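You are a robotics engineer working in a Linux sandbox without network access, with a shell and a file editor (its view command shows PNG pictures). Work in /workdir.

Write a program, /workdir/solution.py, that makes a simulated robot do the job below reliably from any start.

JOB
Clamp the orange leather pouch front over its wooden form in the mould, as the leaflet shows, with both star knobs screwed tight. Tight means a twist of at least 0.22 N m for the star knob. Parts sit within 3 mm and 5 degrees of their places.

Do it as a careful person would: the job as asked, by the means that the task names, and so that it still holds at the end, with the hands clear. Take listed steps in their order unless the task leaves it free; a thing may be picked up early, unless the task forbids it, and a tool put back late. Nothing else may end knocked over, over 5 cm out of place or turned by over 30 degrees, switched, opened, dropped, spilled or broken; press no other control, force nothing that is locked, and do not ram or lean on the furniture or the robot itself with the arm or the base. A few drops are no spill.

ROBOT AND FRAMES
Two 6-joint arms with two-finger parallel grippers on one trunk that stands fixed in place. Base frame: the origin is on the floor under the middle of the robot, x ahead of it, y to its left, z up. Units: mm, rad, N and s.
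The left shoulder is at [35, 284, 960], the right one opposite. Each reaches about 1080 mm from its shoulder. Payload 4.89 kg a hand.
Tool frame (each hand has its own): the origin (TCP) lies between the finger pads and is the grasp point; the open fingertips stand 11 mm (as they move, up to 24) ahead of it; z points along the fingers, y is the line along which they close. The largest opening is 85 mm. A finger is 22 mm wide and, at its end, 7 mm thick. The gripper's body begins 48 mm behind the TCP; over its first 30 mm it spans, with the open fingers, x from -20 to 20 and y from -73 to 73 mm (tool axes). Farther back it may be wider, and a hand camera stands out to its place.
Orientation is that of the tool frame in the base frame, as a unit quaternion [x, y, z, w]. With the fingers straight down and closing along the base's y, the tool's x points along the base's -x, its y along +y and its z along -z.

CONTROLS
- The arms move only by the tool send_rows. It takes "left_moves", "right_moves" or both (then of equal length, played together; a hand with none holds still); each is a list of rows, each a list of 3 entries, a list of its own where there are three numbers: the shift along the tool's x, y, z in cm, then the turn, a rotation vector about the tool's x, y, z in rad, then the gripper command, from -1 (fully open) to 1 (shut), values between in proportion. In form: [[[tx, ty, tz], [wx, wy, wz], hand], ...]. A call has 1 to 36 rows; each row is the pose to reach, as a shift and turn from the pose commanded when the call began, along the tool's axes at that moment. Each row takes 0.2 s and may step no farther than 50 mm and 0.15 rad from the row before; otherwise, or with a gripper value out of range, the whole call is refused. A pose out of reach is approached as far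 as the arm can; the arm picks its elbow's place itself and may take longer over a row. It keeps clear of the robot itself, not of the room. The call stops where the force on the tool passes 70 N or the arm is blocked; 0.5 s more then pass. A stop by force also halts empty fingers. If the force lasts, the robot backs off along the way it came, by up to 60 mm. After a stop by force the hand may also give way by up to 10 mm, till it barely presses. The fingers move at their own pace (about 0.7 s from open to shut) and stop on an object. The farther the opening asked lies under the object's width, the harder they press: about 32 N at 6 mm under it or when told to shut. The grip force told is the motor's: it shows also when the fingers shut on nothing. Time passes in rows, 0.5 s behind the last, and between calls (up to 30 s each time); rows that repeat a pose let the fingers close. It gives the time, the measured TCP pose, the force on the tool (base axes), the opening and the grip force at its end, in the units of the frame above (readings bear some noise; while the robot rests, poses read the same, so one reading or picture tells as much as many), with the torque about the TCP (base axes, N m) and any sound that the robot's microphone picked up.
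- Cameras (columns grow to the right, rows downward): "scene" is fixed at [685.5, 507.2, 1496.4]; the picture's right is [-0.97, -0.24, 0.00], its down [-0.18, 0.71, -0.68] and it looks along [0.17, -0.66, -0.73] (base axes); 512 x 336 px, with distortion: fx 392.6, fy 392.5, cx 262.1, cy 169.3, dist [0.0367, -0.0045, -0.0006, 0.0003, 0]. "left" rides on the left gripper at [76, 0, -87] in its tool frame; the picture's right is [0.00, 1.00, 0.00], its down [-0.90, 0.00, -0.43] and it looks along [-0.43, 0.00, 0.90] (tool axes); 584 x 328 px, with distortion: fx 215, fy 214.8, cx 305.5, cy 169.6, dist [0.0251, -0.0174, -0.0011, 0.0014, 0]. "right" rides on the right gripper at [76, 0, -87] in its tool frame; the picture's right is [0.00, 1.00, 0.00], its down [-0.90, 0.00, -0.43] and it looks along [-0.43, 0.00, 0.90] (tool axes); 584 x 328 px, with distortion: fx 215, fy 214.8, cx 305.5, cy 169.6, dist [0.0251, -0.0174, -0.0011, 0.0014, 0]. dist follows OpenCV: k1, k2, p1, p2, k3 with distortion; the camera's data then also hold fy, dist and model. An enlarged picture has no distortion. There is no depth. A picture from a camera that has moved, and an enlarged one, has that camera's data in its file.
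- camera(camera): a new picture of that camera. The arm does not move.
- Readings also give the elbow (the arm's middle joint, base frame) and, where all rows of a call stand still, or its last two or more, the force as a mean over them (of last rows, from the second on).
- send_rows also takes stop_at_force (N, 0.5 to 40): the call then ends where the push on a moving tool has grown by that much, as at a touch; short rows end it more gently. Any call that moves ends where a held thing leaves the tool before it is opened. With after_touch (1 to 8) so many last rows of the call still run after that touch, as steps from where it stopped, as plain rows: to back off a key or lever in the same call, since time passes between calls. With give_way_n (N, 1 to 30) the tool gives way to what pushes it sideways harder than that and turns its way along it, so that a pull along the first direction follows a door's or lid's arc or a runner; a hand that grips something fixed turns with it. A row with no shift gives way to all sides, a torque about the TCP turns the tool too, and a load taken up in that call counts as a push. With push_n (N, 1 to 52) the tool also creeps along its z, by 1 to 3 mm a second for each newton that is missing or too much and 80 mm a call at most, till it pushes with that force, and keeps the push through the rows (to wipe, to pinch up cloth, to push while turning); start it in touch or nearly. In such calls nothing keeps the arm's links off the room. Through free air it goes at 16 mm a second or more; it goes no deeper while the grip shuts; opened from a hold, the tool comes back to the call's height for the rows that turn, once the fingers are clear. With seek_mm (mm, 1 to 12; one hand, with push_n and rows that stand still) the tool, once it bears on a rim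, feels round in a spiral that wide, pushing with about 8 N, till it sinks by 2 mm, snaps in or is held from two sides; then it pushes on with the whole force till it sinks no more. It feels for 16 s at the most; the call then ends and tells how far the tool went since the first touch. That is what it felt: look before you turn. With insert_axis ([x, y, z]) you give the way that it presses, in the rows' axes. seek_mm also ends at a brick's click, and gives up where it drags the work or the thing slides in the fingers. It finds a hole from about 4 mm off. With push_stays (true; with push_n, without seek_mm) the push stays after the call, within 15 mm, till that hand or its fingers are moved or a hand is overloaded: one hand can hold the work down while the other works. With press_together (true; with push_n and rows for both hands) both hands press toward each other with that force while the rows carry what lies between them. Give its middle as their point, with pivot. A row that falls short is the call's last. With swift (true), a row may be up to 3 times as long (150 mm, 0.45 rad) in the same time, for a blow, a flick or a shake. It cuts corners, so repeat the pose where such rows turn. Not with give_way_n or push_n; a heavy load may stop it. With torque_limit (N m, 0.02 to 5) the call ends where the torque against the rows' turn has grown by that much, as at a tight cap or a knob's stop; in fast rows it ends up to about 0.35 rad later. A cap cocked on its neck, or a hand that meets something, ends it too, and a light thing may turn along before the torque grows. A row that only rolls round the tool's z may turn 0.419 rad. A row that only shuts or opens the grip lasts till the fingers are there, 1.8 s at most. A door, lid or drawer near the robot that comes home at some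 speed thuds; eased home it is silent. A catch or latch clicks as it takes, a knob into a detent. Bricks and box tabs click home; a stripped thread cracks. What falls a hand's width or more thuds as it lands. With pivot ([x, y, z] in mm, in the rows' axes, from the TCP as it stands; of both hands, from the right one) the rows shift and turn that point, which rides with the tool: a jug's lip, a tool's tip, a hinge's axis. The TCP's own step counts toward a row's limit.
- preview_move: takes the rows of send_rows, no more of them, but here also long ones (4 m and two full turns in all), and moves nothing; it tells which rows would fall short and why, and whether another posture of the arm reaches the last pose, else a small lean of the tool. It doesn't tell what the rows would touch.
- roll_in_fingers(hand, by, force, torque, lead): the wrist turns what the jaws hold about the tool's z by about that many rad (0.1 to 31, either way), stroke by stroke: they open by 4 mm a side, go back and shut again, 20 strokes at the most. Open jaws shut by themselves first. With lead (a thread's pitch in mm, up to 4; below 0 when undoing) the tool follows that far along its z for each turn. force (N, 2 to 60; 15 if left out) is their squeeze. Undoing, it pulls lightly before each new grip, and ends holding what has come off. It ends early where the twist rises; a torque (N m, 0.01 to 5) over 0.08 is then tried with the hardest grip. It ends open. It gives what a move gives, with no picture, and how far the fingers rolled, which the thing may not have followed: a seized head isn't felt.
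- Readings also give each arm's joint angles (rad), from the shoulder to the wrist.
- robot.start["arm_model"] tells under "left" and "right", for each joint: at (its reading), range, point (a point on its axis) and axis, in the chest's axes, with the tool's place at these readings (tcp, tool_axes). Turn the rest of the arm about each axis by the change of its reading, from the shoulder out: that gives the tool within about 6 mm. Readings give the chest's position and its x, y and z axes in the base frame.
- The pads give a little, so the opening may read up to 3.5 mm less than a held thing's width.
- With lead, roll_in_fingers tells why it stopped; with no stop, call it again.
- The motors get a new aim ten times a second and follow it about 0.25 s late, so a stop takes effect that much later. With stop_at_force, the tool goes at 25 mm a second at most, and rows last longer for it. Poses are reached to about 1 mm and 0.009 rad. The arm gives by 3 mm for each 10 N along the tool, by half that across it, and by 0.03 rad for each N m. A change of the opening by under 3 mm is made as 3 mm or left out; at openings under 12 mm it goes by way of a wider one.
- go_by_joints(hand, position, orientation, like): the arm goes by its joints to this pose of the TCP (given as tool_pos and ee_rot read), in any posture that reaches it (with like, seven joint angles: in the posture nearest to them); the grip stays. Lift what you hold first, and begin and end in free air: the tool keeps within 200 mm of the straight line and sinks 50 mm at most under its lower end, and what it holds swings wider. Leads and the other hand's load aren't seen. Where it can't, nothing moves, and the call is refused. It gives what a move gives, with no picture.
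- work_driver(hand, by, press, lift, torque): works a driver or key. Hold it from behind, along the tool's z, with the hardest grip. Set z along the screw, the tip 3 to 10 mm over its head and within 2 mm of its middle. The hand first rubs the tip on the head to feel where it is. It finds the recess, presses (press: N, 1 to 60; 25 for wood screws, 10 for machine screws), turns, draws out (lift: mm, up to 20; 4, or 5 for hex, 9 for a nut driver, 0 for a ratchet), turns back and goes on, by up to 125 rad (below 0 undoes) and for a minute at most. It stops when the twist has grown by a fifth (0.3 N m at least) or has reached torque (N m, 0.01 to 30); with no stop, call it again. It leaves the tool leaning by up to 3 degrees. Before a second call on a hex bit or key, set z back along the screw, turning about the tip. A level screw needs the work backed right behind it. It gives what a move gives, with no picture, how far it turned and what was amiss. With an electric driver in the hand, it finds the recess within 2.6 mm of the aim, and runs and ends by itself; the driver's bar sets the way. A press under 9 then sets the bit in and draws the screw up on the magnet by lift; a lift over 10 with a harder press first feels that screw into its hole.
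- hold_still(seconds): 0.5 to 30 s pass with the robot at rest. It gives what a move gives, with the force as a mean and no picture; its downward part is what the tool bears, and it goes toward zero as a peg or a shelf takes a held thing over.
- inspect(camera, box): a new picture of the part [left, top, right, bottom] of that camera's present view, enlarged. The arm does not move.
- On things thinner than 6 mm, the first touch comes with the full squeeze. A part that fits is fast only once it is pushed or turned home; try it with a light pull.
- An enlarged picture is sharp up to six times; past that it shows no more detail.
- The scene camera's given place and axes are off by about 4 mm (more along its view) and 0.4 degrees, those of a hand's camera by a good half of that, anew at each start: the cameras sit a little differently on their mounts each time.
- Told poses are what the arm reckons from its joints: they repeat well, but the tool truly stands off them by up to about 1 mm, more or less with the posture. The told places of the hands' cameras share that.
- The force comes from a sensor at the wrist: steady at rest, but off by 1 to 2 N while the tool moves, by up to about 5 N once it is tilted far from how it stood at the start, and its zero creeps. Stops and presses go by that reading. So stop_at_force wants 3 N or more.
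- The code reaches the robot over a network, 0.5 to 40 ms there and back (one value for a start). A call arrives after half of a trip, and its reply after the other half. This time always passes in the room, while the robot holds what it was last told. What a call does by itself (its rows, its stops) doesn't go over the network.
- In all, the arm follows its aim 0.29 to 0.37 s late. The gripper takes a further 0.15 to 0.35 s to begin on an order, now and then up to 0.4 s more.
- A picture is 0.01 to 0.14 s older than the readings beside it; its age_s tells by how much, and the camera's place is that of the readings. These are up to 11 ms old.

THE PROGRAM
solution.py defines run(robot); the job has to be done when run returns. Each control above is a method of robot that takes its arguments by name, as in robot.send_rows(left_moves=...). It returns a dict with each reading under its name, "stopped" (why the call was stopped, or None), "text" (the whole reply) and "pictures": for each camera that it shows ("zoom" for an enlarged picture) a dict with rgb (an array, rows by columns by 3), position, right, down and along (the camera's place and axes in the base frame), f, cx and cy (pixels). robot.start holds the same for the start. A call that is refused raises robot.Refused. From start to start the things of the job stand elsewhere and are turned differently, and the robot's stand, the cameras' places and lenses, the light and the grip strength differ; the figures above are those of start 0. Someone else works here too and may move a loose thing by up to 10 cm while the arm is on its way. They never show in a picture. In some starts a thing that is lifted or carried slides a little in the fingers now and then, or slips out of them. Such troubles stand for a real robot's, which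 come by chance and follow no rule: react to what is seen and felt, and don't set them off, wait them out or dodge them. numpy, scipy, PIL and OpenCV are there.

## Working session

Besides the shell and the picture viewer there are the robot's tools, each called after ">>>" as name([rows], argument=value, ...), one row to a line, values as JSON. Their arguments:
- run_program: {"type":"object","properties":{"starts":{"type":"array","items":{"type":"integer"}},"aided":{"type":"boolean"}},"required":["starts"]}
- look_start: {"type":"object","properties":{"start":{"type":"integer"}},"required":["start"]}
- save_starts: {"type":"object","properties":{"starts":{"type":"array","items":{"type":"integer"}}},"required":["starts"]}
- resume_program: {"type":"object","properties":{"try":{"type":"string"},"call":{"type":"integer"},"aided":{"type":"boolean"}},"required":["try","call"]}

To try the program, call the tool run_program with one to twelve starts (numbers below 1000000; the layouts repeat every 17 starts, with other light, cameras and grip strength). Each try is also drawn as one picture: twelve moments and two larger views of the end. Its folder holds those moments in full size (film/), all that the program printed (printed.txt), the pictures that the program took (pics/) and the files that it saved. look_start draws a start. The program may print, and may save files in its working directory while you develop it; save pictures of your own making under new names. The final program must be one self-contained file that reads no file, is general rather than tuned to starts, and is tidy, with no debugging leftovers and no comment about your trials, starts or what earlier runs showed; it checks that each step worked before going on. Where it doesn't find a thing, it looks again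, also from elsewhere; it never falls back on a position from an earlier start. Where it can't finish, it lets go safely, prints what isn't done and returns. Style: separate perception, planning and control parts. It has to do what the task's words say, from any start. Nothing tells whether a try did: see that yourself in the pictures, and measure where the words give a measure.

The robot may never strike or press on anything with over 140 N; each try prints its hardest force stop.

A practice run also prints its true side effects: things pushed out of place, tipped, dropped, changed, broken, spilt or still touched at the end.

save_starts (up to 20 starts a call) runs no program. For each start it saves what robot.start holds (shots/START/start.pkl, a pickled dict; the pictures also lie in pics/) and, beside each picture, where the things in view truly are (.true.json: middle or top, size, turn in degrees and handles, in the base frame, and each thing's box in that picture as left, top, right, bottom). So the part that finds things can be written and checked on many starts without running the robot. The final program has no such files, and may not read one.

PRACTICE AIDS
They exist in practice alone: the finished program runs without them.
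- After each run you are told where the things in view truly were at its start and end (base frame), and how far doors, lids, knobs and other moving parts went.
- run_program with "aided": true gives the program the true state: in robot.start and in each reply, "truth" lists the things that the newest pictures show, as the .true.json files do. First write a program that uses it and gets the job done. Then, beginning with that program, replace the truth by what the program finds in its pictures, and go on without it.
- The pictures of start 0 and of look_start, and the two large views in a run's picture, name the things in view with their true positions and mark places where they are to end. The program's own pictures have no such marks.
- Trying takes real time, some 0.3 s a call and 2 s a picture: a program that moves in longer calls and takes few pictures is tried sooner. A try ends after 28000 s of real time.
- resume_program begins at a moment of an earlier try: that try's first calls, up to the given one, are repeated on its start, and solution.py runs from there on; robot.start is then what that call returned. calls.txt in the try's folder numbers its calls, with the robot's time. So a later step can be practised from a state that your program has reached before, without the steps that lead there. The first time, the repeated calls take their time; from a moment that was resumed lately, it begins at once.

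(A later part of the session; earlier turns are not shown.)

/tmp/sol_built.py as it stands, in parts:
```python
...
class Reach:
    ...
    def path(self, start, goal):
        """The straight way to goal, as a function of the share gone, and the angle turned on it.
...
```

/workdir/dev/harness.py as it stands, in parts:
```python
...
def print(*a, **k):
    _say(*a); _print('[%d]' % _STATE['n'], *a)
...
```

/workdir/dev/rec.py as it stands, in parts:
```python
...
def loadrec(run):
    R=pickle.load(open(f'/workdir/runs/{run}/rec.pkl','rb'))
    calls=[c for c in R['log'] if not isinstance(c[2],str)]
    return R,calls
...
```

```bash
cd /workdir && for s in 35 36 37 38 39 40 41 42 43 44; do echo "== $s: $(grep -E "roll_in|  knob" runs/020_start$s/log.txt | sed -E "s/.*knob \([-0-9.]+ [-0-9.]+ ([0-9.]+) yaw ([-0-9.]+).*/z\1\/\2/; s/.*fingers rolled: ([-0-9.]+)', 'strokes: ([0-9]+)'(.*)\]/<\1,\2\3>/; s/, 'stopped: the twist at the wrist rose to the torque asked for'/ T/; s/, 'stopped: it turns too hard, or the strokes slip, at about/ slip/" | tr '\n' ' ')"; done; python3 - <<'EOF'
import sys; sys.path.insert(0,'/workdir/dev')
from rec import *
R,calls=loadrec('020_start45')
print(calls[217][1]); print(calls[217][2]['text'][-900:])
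EOF
cat dev/exp_torque.py | head -60
```

```text
== 35: z793.2/-6.3 <18.151,7> z789.4/34.3 <15.708,6> z786.2/34.3 z792.9/52.9 <19.024,7> z789.2/102.8 <15.708,6> z786.2/102.5 <3.944,4 T> z785.3/108.4 z786.1/34.5 <3.508,4 T> z785.7/53.8 z785.5/108.7 <0.0,2 T> z785.7/108.8 
== 36: z791.8/45.4 <18.151,7> z788.9/82.3 <13.02,6> z785.6/114.9 z791.8/-14.2 <17.802,7> z788.6/45.8 <15.708,6> z785.5/46.6 <5.271,4 T> z784.3/34.1 z785.9/115.0 <4.189,4 slip 0.26 N m'> z785.2/111.1 <0.733,2 T> z784.4/105.7 z784.1/34.2 <6.405,8 T> z784.2/34.1 
== 37: z793.2/59.4 <17.977,7> z789.5/50.0 <14.626,6> z786.7/52.4 z793.1/29.6 <18.5,7> z789.6/49.7 <15.708,6> z786.6/49.0 <4.416,4 T> z785.3/28.8 z786.7/52.7 <4.957,6 T> z785.9/72.6 z785.4/28.8 <0.227,2 T> z785.7/29.1 
== 38: z792.9/67.0 <17.977,7> z789.7/58.4 <15.254,6> z786.8/84.5 z793.0/-23.0 <18.675,7> z789.6/-12.9 <15.708,6> z786.6/-10.5 <4.451,4 T> z785.0/-26.5 z786.4/144.0 <3.002,4 slip 0.38 N m'> z785.6/140.6 <0.0,2 T> z785.5/129.0 z785.3/-26.3 <0.157,2 T> z785.6/-26.3 
== 39: z794.0/42.1 <18.5,7> z790.1/64.6 <14.102,6> z787.2/98.8 z793.8/-18.0 <17.453,7> z790.5/3.1 <15.708,6> z787.5/3.6 <5.288,4 T> z786.1/33.9 z786.8/99.3 <3.875,4 slip 0.37 N m'> z785.9/118.8 <0.0,2 T> z785.9/109.9 z786.1/34.6 <0.0,2 T> z786.3/34.6 
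== 40: z793.1/13.3 <17.977,7> z789.6/3.3 <15.708,6> z786.5/3.8 z793.2/103.0 <18.85,7> z789.5/104.0 <15.708,6> z786.4/104.3 <4.102,4 T> z785.3/101.3 z786.0/3.6 <3.368,4 T> z785.0/15.7 z785.5/161.3 <0.017,2 T> z785.6/161.5 
== 41: z793.1/-0.6 <18.326,7> z789.7/29.2 <15.708,6> z786.4/29.7 z793.0/28.5 <18.5,7> z789.4/48.9 <15.708,6> z786.4/49.3 <4.398,4 T> z785.3/30.5 z786.2/29.7 <3.508,4 T> z785.6/59.4 z785.4/30.7 <0.803,2 T> z785.4/30.5 
== 42: z792.8/57.3 <17.802,7> z789.6/118.2 <13.474,6> z786.5/125.4 z792.9/27.4 <18.675,7> z789.5/37.4 <15.708,6> z786.4/98.4 <4.451,4 T> z785.1/130.0 z786.3/125.2 <6.126,7 T> z785.2/117.5 z785.2/130.0 <0.0,2 T> z785.3/130.0 
== 43: z792.8/41.7 <17.977,7> z789.3/31.2 <15.708,6> z786.6/31.1 z792.5/41.1 <18.675,7> z789.3/51.6 <15.708,6> z786.2/52.7 <3.997,4 T> z784.9/43.7 z785.9/31.4 <3.107,5 T> z785.0/41.8 z785.1/43.6 <0.0,2 T> z784.8/43.6 
== 44: z793.3/-2.8 <17.104,6> z790.0/-22.9 <14.591,6> z787.1/-19.7 z793.4/-3.2 <17.802,7> z790.3/-1.2 <15.708,6> z786.7/4.0 <5.376,4 T> z785.6/36.1 z786.9/-19.4 <5.341,6 T> z786.0/3.6 z785.4/41.6 <0.0,2 T> z785.2/41.6 
{'hand': 'right', 'by': 31.0, 'torque': 0.4, 'lead': 1.25}
clock: 714.5
left_tool_pos: [469.4, 429.0, 1020.9]
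left_ee_rot: [-0.001, 1.0, 0.001, 0.0]
left_ft_force: [0.0, 0.3, 0.1]
left_mean force: [0.08, 0.36, 0.02]
left_wrist_torque: [-0.05, -0.03, 0.01]
left_finger_gap: 85.1
left_grasp_force: 0.0
left_joint angles: [-0.354, -0.209, 0.0, 2.072, 1.862, 1.573, -0.353]
left_elbow: [-19.8, 382.8, 1376.0]
right_tool_pos: [702.7, -35.5, 822.2]
right_ee_rot: [0.893, 0.449, -0.001, -0.003]
right_ft_force: [-1.6, -0.8, 0.4]
right_mean force: [-2.3, -1.36, 0.42]
right_wrist_torque: [0.12, -0.23, -0.01]
right_finger_gap: 55.2
right_grasp_force: 0.1
right_joint angles: [0.356, 0.778, 0.0, 1.321, 2.1, 1.564, 2.567]
right_elbow: [336.9, -309.2, 1262.0]
chest position: [-0.1, 0.0, 959.9]
chest axes: [[1.0, 0.0, 0.0], [0.0, 1.0, 0.0], [0.0, 0.0, 1.0]]
fingers rolled: 13.09
strokes: 5
def _exp(job, arm, stud):
    rb = job.robot
    def look(tag):
        exp = inverse(arm.pose) @ level(*arm.pose[:2, 3], arm.pose[2, 3] - 35, 0)
        v = arm.picture_of(KNOB, arm.pose @ exp)
        f = best_fit(v, KNOB, turned_variants(KNOB, arm.pose @ exp), IN_FINGERS, v.gripper, span=4)
        _say(tag, 'KNOB', _ps(f.pose), 'support %.2f' % f.support, 'above mat %.2f' % (f.pose[2, 3] - job.mat_z), 'tcp', arm.pose[:3, 3])
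    look('set')
    for k in range(2):
        arm._read(rb.roll_in_fingers(hand=arm.side, by=13.0, torque=0.1, lead=1.25)); arm.aim = arm.pose; arm.jaws = 1 - 2 * arm.opening / 85
        look('rolled')
    total = 0.0; top = 0
    while total < 30 and top < 1.6:
        arm.set_opening(50)
        roll = arm.reach.posture(arm.aim)[1] * arm.reach.roll_sign
        n = int((roll + 2.7) / 0.4)
        if n > 0:
            arm._send([arm.aim @ turn(z=-0.4 * (k + 1)) for k in range(min(n, 7))])
            if n > 7: arm._send([arm.aim @ turn(z=-0.4 * (k + 1)) for k in range(n - 7)])
        arm.set_opening(0)
        look('gripped')
        while arm.reach.posture(arm.aim)[1] * arm.reach.roll_sign < 2.3 and top < 1.6:
            d = 0.4 if top < 0.08 else 0.15
            arm._send([arm.aim @ shift(z=d * 1.25 / math.tau * s) @ turn(z=d * s) for s in (.5, 1, 1)])
            total += d; top = max(top, abs(arm.torque[2]))
            _say('total %.2f' % total, 'T', arm.torque, 'F', arm.force, 'z', arm.pose[2, 3], 'yaw %.1f' % np.degrees(yaw_of(arm.pose)), 'gap', arm.opening)
            if top > 0.08: look('   ')
            if total > 30 or _STATE['n'] > 330: top = 9
        look('end of stroke')
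    for k in range(6):
        arm._send([arm.aim @ turn(z=-0.1 * s) for s in (.5, 1, 1)])
        _say('undo', 'T', arm.torque, 'F', arm.force, 'yaw %.1f' % np.degrees(yaw_of(arm.pose)))
    look('undone')
    arm.set_opening(85)
    job.look_at_mould(arm, arm.aim)
    raise GiveUp('experiment')
Job.screw_down = _exp
```

```bash
cd /workdir; mkdir -p keep/src_020; cp src/* keep/src_020; wc -l src/*; cat build.sh; cat src/1_parts.py
```

```text
  419 src/1_parts.py
  386 src/2_perception.py
  285 src/3_planning.py
  131 src/4_control.py
  517 src/5_job.py
 1738 total
#!/bin/bash
# usage: build.sh            -> final program
#        build.sh dev [x.py] -> with the development harness (and an optional experiment)
cd /workdir
cat src/[1-5]_*.py > solution.py
if [ "$1" = dev ]; then cat dev/harness.py $2 >> solution.py; fi
python3 -m py_compile solution.py && echo built $(wc -l < solution.py) lines
"""Clamp a moulded leather pouch front over its wooden form, as the leaflet shows.

The form goes onto the two pins of the mould base, the pouch front over the form, the clamp
frame onto the two studs, and a star knob is screwed tight on each stud.

Lengths are in mm and angles in rad; a pose is a 4 x 4 matrix in the robot's base frame.
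"""
import contextlib
import itertools
import math
from collections import Counter, namedtuple
from dataclasses import dataclass, field, replace
from functools import cache, cached_property, partial

import cv2
import numpy as np
from scipy.spatial import ConvexHull
from scipy.spatial.transform import Rotation

# ======================================================================================
# Geometry
# ======================================================================================


def make_pose(position, rotation):
    pose = np.eye(4)
    pose[:3, :3], pose[:3, 3] = rotation, position
    return pose


def shift(x=0.0, y=0.0, z=0.0):
    return make_pose((x, y, z), np.eye(3))


def turn(x=0.0, y=0.0, z=0.0):
    """The pose turned by a rotation vector."""
    return make_pose(0.0, cv2.Rodrigues(np.array([x, y, z], float))[0])


def level(x, y, z, yaw):
    return shift(x, y, z) @ turn(z=yaw)


def inverse(pose):
    return make_pose(-pose[:3, :3].T @ pose[:3, 3], pose[:3, :3].T)


def apply(pose, points):
    return np.asarray(points, float) @ pose[:3, :3].T + pose[:3, 3]


def raised(pose, height):
    return shift(z=height) @ pose


def levelled(pose):
    return level(*pose[:3, 3], yaw_of(pose))


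def yaw_of(pose):
    return math.atan2(pose[1, 0], pose[0, 0])


def tilt_of(pose):
    return math.acos(np.clip(pose[2, 2], -1.0, 1.0))


def rotation_of(pose):
    return Rotation.from_matrix(pose[:3, :3]).as_rotvec()


def distance(a, b):
    return float(np.linalg.norm(a[:3, 3] - b[:3, 3]))


def flat_distance(a, b):
    return float(np.linalg.norm(a[:2, 3] - b[:2, 3]))


def angle_between(a, b):
    return float(np.linalg.norm(rotation_of(inverse(a) @ b)))


def unit(vectors):
    return vectors / (np.linalg.norm(vectors, axis=-1, keepdims=True) + 1e-12)


def wrap(angle):
    return (angle + math.pi) % math.tau - math.pi


HALF_TURN = turn(z=math.pi)
POINTING_DOWN = turn(y=math.pi)

# ======================================================================================
# Shapes of the parts and of the gripper
#
# A part's own frame lies in the middle of its underside, with x towards its round end.
# ======================================================================================

HIDDEN, OTHER, MAT, METAL, WOOD, LEATHER, DARK = range(7)

MAT_THICKNESS = 12.0
BASE_TOP = 18.0
FRAME_SEAT = 21.0
KNOB_SEAT = 33.5
KNOB_HEAD = 20.0
BOSS_WIDTH = 18.2
STUD_TOP = 47.0
STUD_X = 88.0
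THREAD_PITCH = 1.25
FULL_OPENING = 85.0


def rounded_outline(length, width, back_radius, front_radius, spacing=3.0):
    """Points and outward normals round a rectangle with rounded corners."""
    radii = (front_radius, back_radius, back_radius, front_radius)
    signs = ((1, 1), (-1, 1), (-1, -1), (1, -1))
    centres = [np.multiply(s, (length / 2 - r, width / 2 - r)) for s, r in zip(signs, radii)]
    points, normals = [], []

    def steps(extent):
        count = round(extent / spacing)
        return (np.arange(count) + 0.5) / max(count, 1)

    for k, radius in enumerate(radii):
        for angle in (k + steps(radius * math.pi / 2)) * math.pi / 2:
            normals.append(np.array([math.cos(angle), math.sin(angle)]))
            points.append(centres[k] + radius * normals[-1])
        normal = np.array([math.cos((k + 1) * math.pi / 2), math.sin((k + 1) * math.pi / 2)])
        first, last = centres[k] + radius * normal, centres[(k + 1) % 4] + radii[(k + 1) % 4] * normal
        for share in steps(np.linalg.norm(last - first)):
            points.append(first + share * (last - first))
            normals.append(normal)
    return np.array(points), np.array(normals)


def circle_outline(x, diameter, count=20):
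    angles = np.arange(count) * math.tau / count
    normals = np.c_[np.cos(angles), np.sin(angles)]
    return (x, 0.0) + normals * diameter / 2, normals


def star_outline(radius, depth, lobes=6, count=72):
    angles = np.arange(count) * math.tau / count
    outward, along = np.c_[np.cos(angles), np.sin(angles)], np.c_[-np.sin(angles), np.cos(angles)]
    radii = (radius - depth * np.cos(lobes * angles))[:, None]
    slopes = (depth * lobes * np.sin(lobes * angles))[:, None]
    return radii * outward, unit(radii * outward - slopes * along)


def extruded(outline, profile):
    """Corner points of a solid whose outline is set out by profile: (offset, height) pairs."""
    points, normals = outline
    return np.vstack([np.c_[points + offset * normals, np.full(len(points), z)] for offset, z in profile])


def block(xs, ys, zs):
    return np.array(list(itertools.product(xs, ys, zs)), float)


class Rim:
    """An edge that a camera sees: the outermost line of a wall that runs round an outline."""

    def __init__(self, outline, profile, printed=False, underside=False):
        self.points, self.normals = outline
        self.profile = np.array(profile, float)
        self.printed = printed
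        self.facing = -1 if underside else 1

    def seen_from(self, eye):
        """Points and tangents of the edge for an eye at this place in the part's frame."""
        offsets, heights = self.profile.T
        if self.facing * unit(eye - (0, 0, heights[-1]))[2] < 0.2:
            return np.empty((0, 3)), np.empty((0, 3))
        outward = ((self.points - eye[:2]) * self.normals).sum(1)[:, None] + offsets
        outermost = np.argmax(outward / np.maximum(eye[2] - heights, 1.0), axis=1)
        points = np.c_[self.points + self.normals * offsets[outermost, None], heights[outermost]]
        return points, np.c_[-self.normals[:, 1], self.normals[:, 0], np.zeros(len(points))]


class Ridges:
    """Straight edges, each given by its two ends, that look alike from every place."""

    printed = False

    def __init__(self, segments, spacing=1.5):
        runs = [np.linspace(a, b, max(6, round(math.dist(a, b) / spacing))) for a, b in segments]
        self.points = np.vstack(runs)
        self.tangents = np.vstack([np.tile(unit(run[-1] - run[0]), (len(run), 1)) for run in runs])

    def seen_from(self, eye):
        return self.points, self.tangents


class Silhouette:
    """The outline, from any side, of a compact body; it is given by points on its surface round a hub."""

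    printed = False
    SECTORS = 72

    def __init__(self, surface, hub):
        self.surface, self.hub = surface, np.array(hub, float)

    def seen_from(self, eye):
        sight, rays = unit(self.hub - eye), self.surface - eye
        across = unit(np.cross(sight, np.eye(3)[np.abs(sight).argmin()]))
        flat = (rays @ across + 1j * (rays @ np.cross(sight, across))) / (rays @ sight)
        sectors = np.floor(np.angle(flat) / math.tau * self.SECTORS)
        order = np.lexsort((np.abs(flat), sectors))
        points = self.surface[order[np.r_[np.diff(sectors[order]) != 0, True]]]
        return points, unit(np.roll(points, -1, axis=0) - np.roll(points, 1, axis=0))


class Post:
    """The outline of an upright round rod with a chamfered top."""

    printed = False

    def __init__(self, radius, bottom, top):
        self.radius, self.heights = radius, np.linspace(bottom, top - 1, 10)
        self.top = Rim(circle_outline(0, 2 * radius, 40), [(0, top - 1), (-1, top)])

    def seen_from(self, eye):
        towards = unit(eye[:2])
        points, tangents = self.top.seen_from(eye)
        far = self.top.normals @ towards < 0
        sides = [(*(sign * self.radius * towards[::-1] * (1, -1)), z) for sign in (1, -1) for z in self.heights]
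        return np.vstack([points[far], sides]), np.vstack([tangents[far], np.tile((0, 0, 1), (len(sides), 1))])


@dataclass(eq=False)
class Part:
    name: str
    colour: int
    rims: list              # the edges that the cameras measure
    solids: list            # corner points of the convex pieces that it is made of
    symmetry: int = 1       # how many times it looks the same in a full turn
    grip_width: float = 0.0
    tip_height: float = 0.0  # of the fingertips over its underside while it is held
    grip_places: list = field(default_factory=list)  # (x, y, cost) of the middle of the fingers

    @cached_property
    def corners(self):
        points = np.vstack(self.solids)
        return points[ConvexHull(points).vertices]

    @cached_property
    def faces(self):
        return [np.unique(ConvexHull(solid).equations.round(4), axis=0) for solid in self.solids]

    @cached_property
    def size(self):
        return np.ptp(self.corners, axis=0)

    @cached_property
    def middle(self):
        return (self.corners.min(0) + self.corners.max(0)) / 2


def _base():
    return Part("mould base", METAL,
                rims=[Rim(rounded_outline(220, 110.1, 0.1, 0.1, 5), [(0, BASE_TOP - 0.8)]),
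                      Rim(rounded_outline(101.6, 47.5, 7.9, 23.75, 2.5), [(0, BASE_TOP)], printed=True)],
                solids=[block((-110, 110), (-55, 55), (0, BASE_TOP))])


def _stud():
    return Part("stud", METAL, rims=[Post(4, STUD_TOP - 9, STUD_TOP)],
                solids=[extruded(circle_outline(0, 8, 8), [(0, BASE_TOP), (0, STUD_TOP)])])


def _form():
    outline, profile = rounded_outline(100, 46, 7.2, 23), [(0, 0), (-1.6, 18.6), (-5.8, 24)]
    return Part("form", WOOD,
                rims=[Rim(outline, profile), Rim(circle_outline(24, 6.6), [(0, 24)]),
                      Rim(circle_outline(-28, 8.6), [(0, 24)])],
                solids=[extruded(rounded_outline(100, 46, 7.2, 23, 6), profile)],
                grip_width=45, tip_height=5.5, grip_places=[(0, 0, 0), (-15, 0, 0.6), (12, 0, 0.6)])


def _pouch():
    flange, dome = [(0, 0), (0, 2.4)], [(-12.4, 2.4), (-14.2, 19.5), (-16.8, 23.2), (-20.6, 27.8)]
    coarse = rounded_outline(132.2, 78.2, 23.4, 39.1, 7)
    return Part("pouch front", LEATHER,
                rims=[Rim(rounded_outline(132.2, 78.2, 23.4, 39.1), flange[1:] + dome[1:])],
                solids=[extruded(coarse, flange), extruded(coarse, dome)],
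                grip_width=53, tip_height=6.5, grip_places=[(0, 0, 0), (-18, 0, 0.6), (14, 0, 0.6)])


def _frame():
    top, thick = [(0, 12)], (0, 12)
    fillets = [np.array([(x, side * y, z) for x, y in ((55, 28), (39, 28), (55, 12)) for z in thick], float)
               for side in (1, -1)]
    return Part("clamp frame", WOOD,
                rims=[Rim(rounded_outline(210, 100, 6.3, 6.3, 4), top),
                      Rim(rounded_outline(110.1, 56.2, 12.3, 28.1), top),
                      Rim(circle_outline(STUD_X, 9.4), top), Rim(circle_outline(-STUD_X, 9.4), top)],
                solids=[block((-105, 105), (28, 50), thick), block((-105, 105), (-50, -28), thick),
                        block((55, 105), (-50, 50), thick), block((-105, -55), (-50, 50), thick), *fillets],
                grip_width=22, tip_height=1.5,
                grip_places=[(x, y, cost) for x, cost in ((0, 0), (-28, 1.0)) for y in (39, -39)])


def _knob():
    head = extruded(star_outline(17.9, 1.5, count=216), [*((0, z) for z in range(14, 23)), (-0.9, 24.1), (-3.1, 25)])
    boss = extruded(circle_outline(0, BOSS_WIDTH, 108), [(0, z) for z in range(14)])
    return Part("star knob", DARK,
                rims=[Silhouette(np.vstack([head, boss]), hub=(0, 0, 16)), Rim(circle_outline(0, 8.5, 14), [(0, 25)]),
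                      Rim(circle_outline(0, 8.3, 12), [(0, 0)], underside=True),
                      Rim(circle_outline(0, BOSS_WIDTH), [(0, 0)], underside=True)],
                solids=[extruded(circle_outline(0, 37.6, 18), [(0, 14), (0, 23), (-2, 25)]),
                        extruded(circle_outline(0, BOSS_WIDTH, 12), [(0, 0), (0, 14)])],
                symmetry=6, grip_width=37, tip_height=13, grip_places=[(0, 0, 0)])


def _leaflet():
    """The room that the leaflet's stand may take up; x leads away from the mat's far edge."""
    wedge = [(x, y, z) for y in (-370, 370) for x, z in ((22, -MAT_THICKNESS), (156, 253), (230, -MAT_THICKNESS))]
    return Part("leaflet", OTHER, rims=[], solids=[np.array(wedge, float)])


def _open_pads():
    """Edges of the two finger pads, fully open, in the tool frame."""
    edges = [((11, 49.3, -22), (11, 49.3, 2)), ((11, 44.15, -22), (11, 44.15, 2)),
             ((-11, 42.7, -18), (-11, 42.7, 2)), ((10.5, 44.8, 8), (10.5, 48.3, 8)),
             ((11, 45, -26.95), (11, 48.5, -26.95)), ((-4, 42.6, 10.4), (4, 42.6, 10.4))]
    both = [np.multiply(edge, (1, side, 1)) for edge in edges for side in (1, -1)]
    return Part("finger pads", DARK, rims=[Ridges(both)], solids=[block((-11, 11), (-50, 50), (-27, 11))])


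BASE, STUD, FORM, POUCH, FRAME, KNOB = _base(), _stud(), _form(), _pouch(), _frame(), _knob()
LEAFLET, OPEN_PADS = _leaflet(), _open_pads()
STUDS = (shift(x=STUD_X), shift(x=-STUD_X))
SEATS = {FORM: shift(z=BASE_TOP), POUCH: shift(z=BASE_TOP), FRAME: shift(z=FRAME_SEAT)}


def tip_reach(opening):
    """How far the fingertips stand ahead of the TCP: they swing on links 56.8 mm long."""
    return math.sqrt(56.8 ** 2 - (opening / 2 - 5.44) ** 2) - 32.03


def finger_solids(opening):
    """Convex pieces of both fingers and the palm in the tool frame, from the tips back."""
    y, z = opening / 2, tip_reach(opening)
    sections = [(11, [(y, z), (y + 7.5, z), (y, z - 39), (y + 7.5, z - 39)]),
                (8, [(y + 5, z - 11), (y + 12, z - 13), (y + 15, z - 40), (y + 5, z - 40)]),
                (14, [(y + 3, z - 38), (y + 17, z - 37), (y + 28, z - 49), (y + 28, z - 58), (y, z - 58)]),
                (20, [(y + 1, z - 50), (y + 14, z - 50), (6, -85), (20, -85)]),
                (10, [(y + 20, z - 46), (y + 31, z - 47), (y + 37, z - 57), (45, -90), (20, -90)]),
                (30, [(0, -56), (34, -56), (0, -80), (34, -80)])]
    return [np.array([(x, side * y, z) for y, z in section for x in (half, -half)], float)
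            for half, section in sections for side in (1, -1)]


def hand_solids(opening):
    """Convex pieces of the whole hand in the tool frame: fingers, palm, wrist and camera."""
    wrist, camera = block((-58, 45), (-45, 45), (-290, -80)), block((30, 105), (-25, 25), (-125, -68))
    return [*finger_solids(opening), wrist, camera]


def placed(part, pose):
    """The part's convex pieces at this pose."""
    return [apply(pose, solid) for solid in part.solids]


def height_range(part, pose):
    heights = apply(pose, part.corners)[:, 2]
    return heights.min(), heights.max()


def resting(part, pose, floor):
    """The pose, raised or lowered till the part rests on a level floor."""
    return raised(pose, floor - height_range(part, pose)[0])


def righting(part, pose, angle):
    """The motion that lessens the part's tilt by up to angle, its low end going straight up and no point down."""
    low = part.corners[apply(pose, part.corners)[:, 2].argmin()]
    pivot = shift(*apply(pose, (*low[:2], part.middle[2])))
    motion = pivot @ turn(*unit(np.cross(pose[:3, 2], (0, 0, 1))) * min(tilt_of(pose), angle)) @ inverse(pivot)
    return raised(motion, (apply(pose, part.corners) - apply(motion @ pose, part.corners))[:, 2].max())


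def is_toppled(part, pose):
    return part is KNOB and tilt_of(pose) > 0.5


def footprint(part, pose):
    return cv2.convexHull(apply(pose, part.corners)[:, :2].astype(np.float32))


def lies_on_base(part, pose, base):
    overlap, _ = cv2.intersectConvexConvex(footprint(part, pose), footprint(BASE, base))
    return overlap > 300


def sits_in_seat(part, pose, base):
    off = inverse(base @ SEATS[part]) @ pose
    heights = apply(off, block((-0.5, 0.5), (-0.5, 0.5), (0,)) * part.size)[:, 2]
    return np.linalg.norm(off[:2, 3]) < 4.5 and abs(yaw_of(off)) < 0.05 and -7 < heights.min() <= heights.max() < 4


def sits_on_stud(pose, stud):
    off = inverse(stud) @ pose
    return np.linalg.norm(off[:2, 3]) < 4 and KNOB_SEAT - 3 < off[2, 3] < STUD_TOP - 3 and tilt_of(off) < 0.15


def upper_solids(things, pose, part):
    """The pieces of things, (part, pose) pairs, as far as they stand above the top of the part at pose."""
    top = height_range(part, pose)[1]
    solids = [solid for other, there in things if other is not part for solid in placed(other, there)]
    return [np.c_[solid[:, :2], np.maximum(solid[:, 2], top)] for solid in solids if solid[:, 2].max() > top + 1]


def nearest_alike(part, pose, reference):
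    """Of the poses in which the part looks as it does at pose, the one nearest to the reference."""
    alike = [pose @ turn(z=k * math.tau / part.symmetry) for k in range(part.symmetry)]
    return min(alike, key=lambda other: angle_between(other, reference))
```

```bash
cd /workdir; cat src/2_*.py
```

```text
# ======================================================================================
# Perception
# ======================================================================================

MAP_CELL = 2.5
WORK_AREA = (400.0, -700.0, 1150.0, 700.0)  # x and y, from and to, of what the arms can work on

# How far a pose may stray from its guess: along and about the part's x, y and z.
LYING_FLAT = (10, 10, 10, 0.002, 0.002, 0.2)
LYING_ANYHOW = (10, 10, 10, 0.2, 0.2, 0.2)
ON_KNOWN_LEVEL = (10, 10, 0.15, 0.002, 0.002, 0.3)
SLIDING = (10, 10, 0.001, 1e-5, 1e-5, 1e-5)
IN_FINGERS = (5, 4, 5, 0.06, 0.1, 0.15)
ON_STUD = (3, 3, 5, 0.005, 0.005, 0.3)
CAMERA_MOUNT = (4, 4, 4, 0.003, 0.003, 0.005)


def camera_pose(picture):
    axes = np.column_stack([picture["right"], picture["down"], picture["along"]])
    return make_pose(picture["position"], Rotation.from_matrix(axes).as_matrix())


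class View:
    """An undistorted picture of a hand camera, with where the camera and the tool stood."""

    def __init__(self, picture, camera, tool, opening):
        self.image = picture["rgb"].astype(np.float32)
        self.shape = self.image.shape[:2]
        self.focal = picture["f"]
        self.centre = np.array([picture["cx"], picture["cy"]]) - 0.5
        self.camera, self.tool = camera, tool
        self.eye = camera[:3, 3]
        self.gripper = self.mask([apply(tool, solid) for solid in finger_solids(opening)], margin=1.5)

    def project(self, points):
        local = (points - self.eye) @ self.camera[:3, :3]
        return self.centre + self.focal * local[..., :2] / np.maximum(local[..., 2:], 1.0)

    def scale_at(self, point):
        """Pixels to the mm at a point."""
        return self.focal / max((point - self.eye) @ self.camera[:3, 2], 1.0)

    def along_sight(self, pose, height, pivot):
        """The pose lifted by height, its point pivot staying on its line of sight."""
        sight = apply(pose, pivot) - self.eye
        return shift(*(sight * height / sight[2])) @ pose

    def point_at(self, pixel, z):
        """The point at height z that a pixel shows."""
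        sight = self.camera[:3, :3] @ np.r_[(pixel - self.centre) / self.focal, 1.0]
        return self.eye + sight * (z - self.eye[2]) / sight[2]

    def mask(self, solids, margin=0.0):
        """The pixels that convex solids cover, with a margin in mm."""
        mask = np.zeros(self.shape, np.uint8)
        for solid in solids:
            outline = cv2.convexHull(np.clip(self.project(solid), -4000, 4000).round().astype(np.int32))
            cv2.fillConvexPoly(mask, outline, 1)
            if margin:
                width = min(2 * margin * self.scale_at(solid.mean(0)), 60)
                cv2.polylines(mask, [outline], True, 1, max(1, round(width)))
        return mask.astype(bool)

    @cached_property
    def colours(self):
        """The material that each pixel shows. The green mat sets white balance and exposure."""
        logs = np.log(cv2.GaussianBlur(self.image, (0, 0), 0.8) + 4)
        red, blue, bright = logs[..., 0] - logs[..., 1], logs[..., 2] - logs[..., 1], logs[..., 1]
        green = (red < -0.1) & (red + blue < -0.35) & (bright > 3.6) & ~self.gripper
        if green.mean() > 0.03:
            red = red - np.median(red[green]) - 0.37
            blue = blue - np.median(blue[green]) - 0.2
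            bright = bright - np.percentile(bright[green], 60)
        else:
            bright = bright - math.log(90)
        return np.select(
            [self.gripper,
             (red < -0.15) & (red + blue < -0.3) & (bright > -1.1),
             red > 0.48,
             (red > 0.06) & (blue < np.interp(bright, (-0.3, 0.15), (-0.42, -0.2))),
             (red < 0.2) & (bright < -0.3),
             (np.abs(red) < 0.16) & (blue > -0.2)],
            [HIDDEN, MAT, LEATHER, WOOD, DARK, METAL], OTHER).astype(np.uint8)

    def colour_map(self, area, z, cell=MAP_CELL):
        """The materials seen on the level plane at height z; rows run along y, columns along x."""
        xs, ys = np.meshgrid(np.arange(area[0], area[2], cell), np.arange(area[1], area[3], cell))
        pixels = self.project(np.dstack([xs, ys, np.full_like(xs, z)])).astype(np.float32)
        return cv2.remap(self.colours, pixels, None, cv2.INTER_NEAREST, borderValue=HIDDEN)


def find_mat_height(left, right):
    """The height at which two views agree best on what is mat and what is not."""
    def agreement(z):
        maps = [view.colour_map(WORK_AREA, z, cell=6.0) for view in (left, right)]
        seen = (maps[0] != HIDDEN) & (maps[1] != HIDDEN)
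        a, b = ((colours == MAT) & seen for colours in maps)
        return (a & b).sum() / ((a | b).sum() + 50)

    lowest_eye = min(left.eye[2], right.eye[2])
    return max(np.arange(lowest_eye - 650, lowest_eye - 200, 4.0), key=agreement)


def bare_mat(views, z):
    """Map of the work area: where the mat lies bare in the views."""
    maps = np.array([view.colour_map(WORK_AREA, z) for view in views])
    bare = (maps == MAT).any(0) & ((maps == MAT) | (maps == HIDDEN)).all(0)
    count, patches, stats, _ = cv2.connectedComponentsWithStats(bare.astype(np.uint8), connectivity=4)
    areas = stats[1:, cv2.CC_STAT_AREA]
    return np.isin(patches, 1 + np.flatnonzero(areas > 0.2 * areas.max())) if count > 1 else bare


def mat_outline(bare):
    """Corners of the mat, or None where too little of it shows."""
    cells = np.argwhere(bare)[:, ::-1] * MAP_CELL + WORK_AREA[:2]
    return cv2.boxPoints(cv2.minAreaRect(cells.astype(np.float32))) if len(cells) > 4000 else None


def far_edge(outline):
    """The middle and the outward heading of the mat's edge that is farthest from the robot."""
    middles = (outline + np.roll(outline, 1, axis=0)) / 2
    middle = middles[middles[:, 0].argmax()]
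    outward = middle - outline.mean(0)
    return middle, math.atan2(outward[1], outward[0])


def footprint_filter(part, yaw):
    """A kernel that rewards the part's colour on its footprint and punishes it just outside."""
    half = math.ceil((np.linalg.norm(part.size[:2]) / 2 + 16) / MAP_CELL)
    inside = np.zeros((2 * half + 1,) * 2, np.uint8)
    for solid in placed(part, turn(z=yaw)):
        cv2.fillConvexPoly(inside, cv2.convexHull((solid[:, :2] / MAP_CELL + half).round().astype(np.int32)), 1)
    away = cv2.distanceTransform(1 - inside, cv2.DIST_L2, 3) * MAP_CELL
    border = np.where(away < 16, np.minimum(away, 8), 0)
    return (inside / inside.sum() - border / border.sum()).astype(np.float32)


def spot(view, part, z, outline, beyond, ignore=()):
    """Rough level poses of what looks like the part: on the mat, likeliest first, then up to beyond mm beside it.

    Which end is which stays open. z is the height that the part is taken to stand on, and
    pixels of the colours in ignore count neither for nor against it.
    """
    area = (*(outline.min(0) - 150), *(outline.max(0) + 150))
    colours = view.colour_map(area, z + 0.6 * part.size[2])
    evidence = np.where(np.isin(colours, (HIDDEN, *ignore)), 0.3, colours == part.colour).astype(np.float32)
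    yaws = np.arange(36 if part.symmetry == 1 else 1) * math.pi / 36
    scores = np.array([cv2.filter2D(evidence, -1, footprint_filter(part, yaw)) for yaw in yaws])
    best, on_mat, beside = scores.max(0), [], []
    for _ in range(12):
        row, column = np.unravel_index(best.argmax(), best.shape)
        if best[row, column] < 0.33:
            break
        x, y = area[0] + column * MAP_CELL, area[1] + row * MAP_CELL
        inside = cv2.pointPolygonTest(outline, (float(x), float(y)), True)
        if inside > -beyond:
            (on_mat if inside > -30 else beside).append(level(x, y, z, yaws[scores[:, row, column].argmax()]))
        cv2.circle(best, (int(column), int(row)), round(0.4 * part.size[0] / MAP_CELL) + 4, 0, -1)
    return on_mat + beside


def find_edges(view, colour, pixels, normals, printed, span):
    """How far along its normal an edge lies from each pixel, and how strong that edge is.

    Edges that have the given colour on one of their sides are preferred.
    """
    step = 0.5 if span < 5 else 1.0
    arm = round(2 / step)
    count = math.ceil(span / step) + 1
    offsets = np.arange(-count - arm, count + arm + 1) * step
    line = pixels[:, None] + offsets[:, None] * normals[:, None]
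    sideways = (normals[:, ::-1] * (1, -1))[:, None]
    profiles = sum(cv2.remap(view.image, (line + k * sideways).astype(np.float32), None, cv2.INTER_CUBIC,
                             borderMode=cv2.BORDER_REPLICATE) for k in (-1.2, 0, 1.2)) / 3

    def at(k):
        return profiles[:, arm + k:profiles.shape[1] - arm + k]

    rise = np.linalg.norm(at(arm) + at(arm // 2) - at(-arm) - at(-arm // 2), axis=2) / 2
    strengths = np.where(printed[:, None], 2 * (np.minimum(at(arm), at(-arm)) - at(0)).mean(2), rise)
    before, here, after = strengths[:, :-2], strengths[:, 1:-1], strengths[:, 2:]
    offsets = offsets[arm + 1:-arm - 1]
    own = cv2.remap(view.colours, line.astype(np.float32), None, cv2.INTER_NEAREST) == colour
    preference = np.where(own[:, 1:-2 * arm - 1] | own[:, 2 * arm + 1:-1], 1.0, 0.35)
    peaks = np.where((here >= before) & (here > after), np.maximum(here, 0), 0)
    scores = np.sqrt(peaks) * preference * np.exp(-0.5 * (offsets / span) ** 2)
    pick = np.arange(len(pixels)), scores.argmax(1)
    bend = np.minimum(before[pick] - 2 * here[pick] + after[pick], -1e-6)
    return offsets[pick[1]] + step * np.clip((before[pick] - after[pick]) / (2 * bend), -1, 1), peaks[pick]


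@dataclass
class Fit:
    pose: np.ndarray
    support: float  # share of the part's edges in view that the picture confirms
    in_view: float  # share of the part's edges that are in view


def edges_in_view(view, part, pose, hidden):
    """The part's edge points that the view can show, with their pixels and normals there."""
    seen = [rim.seen_from(apply(inverse(pose), view.eye)) for rim in part.rims]
    points, tangents = (np.vstack(arrays) for arrays in zip(*seen))
    printed = np.concatenate([np.full(len(p), rim.printed) for rim, (p, _) in zip(part.rims, seen)])
    pixels = view.project(apply(pose, points))
    along = unit(view.project(apply(pose, points + 0.1 * tangents)) - pixels)
    shown = ((pixels > 3) & (pixels < np.array(view.shape[::-1]) - 4)).all(1)
    shown[shown] = ~hidden[tuple(pixels[shown].round().astype(int).T[::-1])]
    return points[shown], pixels[shown], along[shown, ::-1] * (1, -1), printed[shown], shown.sum() / max(len(shown), 1)


def fit_edges(view, part, guess, freedom, hidden, span=6.0):
    """Move the part from its guessed pose until its edges lie on those of the picture.

    Edges are sought up to span mm away at first, then ever nearer.
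    """
    pose, weak = guess, 10.0
    scale = view.scale_at(apply(guess, part.middle))
    stiffness = 1 / np.square(freedom)
    for reach in [s for s in (9, 9, 6, 6, 4, 2.5, 1.5, 1, 0.7) if s <= span]:
        reach = max(reach * scale, 1.5)
        points, pixels, normals, printed, _ = edges_in_view(view, part, pose, hidden)
        if len(points) < 12:
            return Fit(pose, 0.0, 0.0)
        offsets, strengths = find_edges(view, part.colour, pixels, normals, printed, reach)
        local = apply(inverse(view.camera) @ pose, points)
        pull = np.c_[normals, -(normals * local[:, :2]).sum(1) / local[:, 2]] * view.focal / local[:, 2:]
        pull = pull @ view.camera[:3, :3].T @ pose[:3, :3]
        slopes = np.c_[pull, np.cross(points, pull)]
        strayed = inverse(guess) @ pose
        strayed = np.r_[strayed[:3, 3], rotation_of(strayed)]
        change, tolerance = np.zeros(6), max(reach / 4, 0.5)
        for width in (3 * tolerance, 1.5 * tolerance, tolerance, tolerance):
            weights = (strengths > weak) / (1 + ((offsets - slopes @ change) / width) ** 2) ** 2
            weighted = slopes.T * weights / (2 * tolerance) ** 2
            change = np.linalg.solve(weighted @ slopes + np.diag(stiffness), weighted @ offsets - stiffness * strayed)
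        pose = pose @ shift(*change[:3]) @ turn(*change[3:])
    points, pixels, normals, printed, in_view = edges_in_view(view, part, pose, hidden)
    if len(points) < 12:
        return Fit(pose, 0.0, 0.0)
    tolerance = max(0.5 * scale, 1.0)
    offsets, strengths = find_edges(view, part.colour, pixels, normals, printed, 1.5 * tolerance)
    return Fit(pose, float(np.mean((np.abs(offsets) < tolerance) & (strengths > weak))), in_view)


def best_fit(view, part, guesses, freedom, hidden, span=6.0, enough=2.0):
    """The best supported fit from several guesses; the first that is good enough ends the search."""
    best = Fit(np.eye(4), -1.0, 0.0)
    for guess in guesses:
        fit = fit_edges(view, part, guess, freedom, hidden, span)
        if fit.support > best.support:
            best = fit
        if best.support >= enough:
            break
    return best


def colour_share(view, part, pose, hidden):
    """How much of the part's outline in the picture has the part's colour."""
    covered = view.mask(placed(part, pose)) & ~hidden
    return float((view.colours[covered] == part.colour).mean()) if covered.any() else 0.0


def is_convincing(view, part, fit, hidden, support=0.7):
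    """Whether edges and colour bear a fit out; better edges than asked for make up for some colour."""
    spare = fit.support - support
    return spare >= 0 and fit.in_view >= 0.25 and colour_share(view, part, fit.pose, hidden) > 0.45 - 0.7 * spare


def turned_variants(part, pose):
    """The poses that a rough sighting cannot tell apart."""
    if part.symmetry == 1:
        return [pose, pose @ HALF_TURN]
    return [pose @ turn(z=k * math.tau / part.symmetry / 3) for k in range(3)]


def slab_guesses(view, part, guess, mat_z):
    """Poses to try for a flat part near guess: lying level, and propped up on something."""
    variants = turned_variants(part, guess)
    lifts = [mat_z + height - guess[2, 3] for height in (0, 10, BASE_TOP, KNOB_SEAT, STUD_TOP)]
    leans = [turn(), *(turn(x=a) for a in (0.25, -0.25)), *(turn(y=a) for a in (0.2, -0.2))]
    return variants, [view.along_sight(pose, lift, part.middle) @ lean
                      for lean in leans for lift in lifts for pose in variants]


def dark_patch(view, point):
    """The middle pixel of the dark patch that shows most near a point, or None."""
    near = view.mask([point + block((-12, 12), (-12, 12), (0,))])
    kernel = np.ones((2 * round(view.scale_at(point)) + 1,) * 2, np.uint8)
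    _, patches = cv2.connectedComponents(cv2.morphologyEx((view.colours == DARK).astype(np.uint8), cv2.MORPH_OPEN, kernel))
    counts = np.bincount(patches[near], minlength=2)[1:]
    if counts.max() <= 0.15 * near.sum():
        return None
    moments = cv2.moments(cv2.convexHull(cv2.findNonZero((patches == 1 + counts.argmax()).astype(np.uint8))))
    return np.array([moments["m10"], moments["m01"]]) / max(moments["m00"], 1.0)


def knob_guesses(view, guess, mat_z):
    """Poses to try for a knob near guess: upright on a known level, and anyhow."""
    pixel = dark_patch(view, apply(guess, (0, 0, KNOB_HEAD)))
    if pixel is None:
        return [], []

    def at_patch(pose, floor):
        head = apply(resting(KNOB, pose, floor), (0, 0, KNOB_HEAD))
        return shift(*view.point_at(pixel, head[2])) @ pose @ shift(z=-KNOB_HEAD)

    on_mat = guess[2, 3] < mat_z + 8 or is_toppled(KNOB, guess)
    upright = turned_variants(KNOB, turn(z=yaw_of(guess)))
    standing = [] if on_mat else turned_variants(KNOB, levelled(guess))
    standing += [at_patch(pose, mat_z) for pose in upright]
    if on_mat:
        standing += [shift(*guess[:2, 3], mat_z) @ pose for pose in upright]
    rests = [*upright, *(pose @ POINTING_DOWN for pose in upright),
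             *(turn(z=k * math.pi / 6) @ turn(y=tilt) @ turn(z=spin)
               for tilt in (0.92, math.pi / 2, 0.35) for k in range(12) for spin in (0, math.pi / 6))]
    anyhow = [at_patch(pose, mat_z + floor) for floor in (0, KNOB_SEAT) for pose in rests]
    return standing, turned_variants(KNOB, guess) + anyhow


def measure_lying(view, part, guess, mat_z):
    """The pose of a part that lies near guess, level, propped up on something or toppled; else None."""
    hidden = view.gripper
    if part is KNOB:
        (level_guesses, others), freedom, sure = knob_guesses(view, guess, mat_z), ON_KNOWN_LEVEL, 0.88
    else:
        (level_guesses, others), freedom, sure = slab_guesses(view, part, guess, mat_z), LYING_FLAT, 0.8
    fit = best_fit(view, part, level_guesses, freedom, hidden, span=9, enough=0.97)
    if fit.support < sure:
        other = best_fit(view, part, others, LYING_ANYHOW, hidden, span=9, enough=sure + 0.07)
        if other.support > fit.support + 0.05:
            fit = best_fit(view, part, turned_variants(part, other.pose), LYING_ANYHOW, hidden)
    elif part is not KNOB:
        fit = fit_edges(view, part, fit.pose, LYING_ANYHOW, hidden, span=1.5)
    pose = levelled(fit.pose) if tilt_of(fit.pose) < 0.025 else fit.pose
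    height = height_range(part, pose)[0] - mat_z
    if not is_convincing(view, part, fit, hidden, 0.7) or not -MAT_THICKNESS - 8 < height < 90:
        return None
    # A small thing's distance is uncertain; a toppled knob that seems to be near the mat lies on it.
    return view.along_sight(pose, -height, part.middle) if is_toppled(part, pose) and abs(height) < 7 else pose


def measure_stud(view, guess, covers):
    """The pose of the stud that stands within a few mm of guess, in a mounted frame; else None."""
    hidden = view.gripper | view.mask(covers, margin=0.7)
    guesses = [guess @ shift(x, y) for x, y in itertools.product((0, 2.5, -2.5), repeat=2)]
    fit = best_fit(view, STUD, guesses, SLIDING, hidden, span=2.5, enough=0.97)
    top = view.mask([apply(fit.pose, extruded(circle_outline(0, 6), [(0, STUD_TOP)]))])
    if fit.support > 0.75 and fit.in_view > 0.6 and top.any() and (view.colours[top] != WOOD).mean() > 0.7:
        return fit.pose
    return None


def measure_held(view, part, expected):
    """The pose in the tool frame of the part in the fingers, which may have slid or turned; else None."""
    pads = shift(z=14)
    spun = [expected] if part is not KNOB else turned_variants(KNOB, expected)

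    def slid(alongs, downs, pitches):
        return [view.tool @ shift(x, 0, z) @ pads @ turn(y=pitch) @ inverse(pads) @ pose
                for pitch, x, z, pose in itertools.product(pitches, alongs, downs, spun)]

    fit = best_fit(view, part, slid((0, 5, -5), (0, 4, 8, 12), (0,)), IN_FINGERS, view.gripper, span=4, enough=0.96)
    if fit.support < 0.85:
        guesses = [fit.pose, *slid((0, 7, -7, 15, -15), (0, 6, 12), (0, 0.15, -0.15, 0.35, -0.35))]
        fit = best_fit(view, part, guesses, IN_FINGERS, view.gripper, span=4, enough=0.9)
    if not is_convincing(view, part, fit, view.gripper, 0.65):
        return None
    return nearest_alike(part, inverse(view.tool) @ fit.pose, expected)


def measure_turned_knob(view, expected):
    """The pose in the tool frame of a knob between the fingers that has been turned on its stud; else None."""
    guesses = [view.tool @ pose @ shift(z=-sunk) for sunk in (1.5, 5) for pose in turned_variants(KNOB, expected)]
    fit = best_fit(view, KNOB, guesses, ON_STUD, view.gripper, span=4, enough=0.97)
    return inverse(view.tool) @ fit.pose if is_convincing(view, KNOB, fit, view.gripper, 0.6) else None


def measure_mount(view):
    """Where the camera truly sits in the tool frame, from the open finger pads; else None."""
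    offsets = sorted(itertools.product((0, 3, -3, 6, -6), repeat=3), key=np.linalg.norm)[:60]
    nothing = np.zeros(view.shape, bool)
    fit = best_fit(view, OPEN_PADS, [view.tool @ shift(*offset) for offset in offsets], CAMERA_MOUNT, nothing,
                   span=2.5, enough=0.95)
    return inverse(fit.pose) @ view.camera if fit.support > 0.75 else None
```

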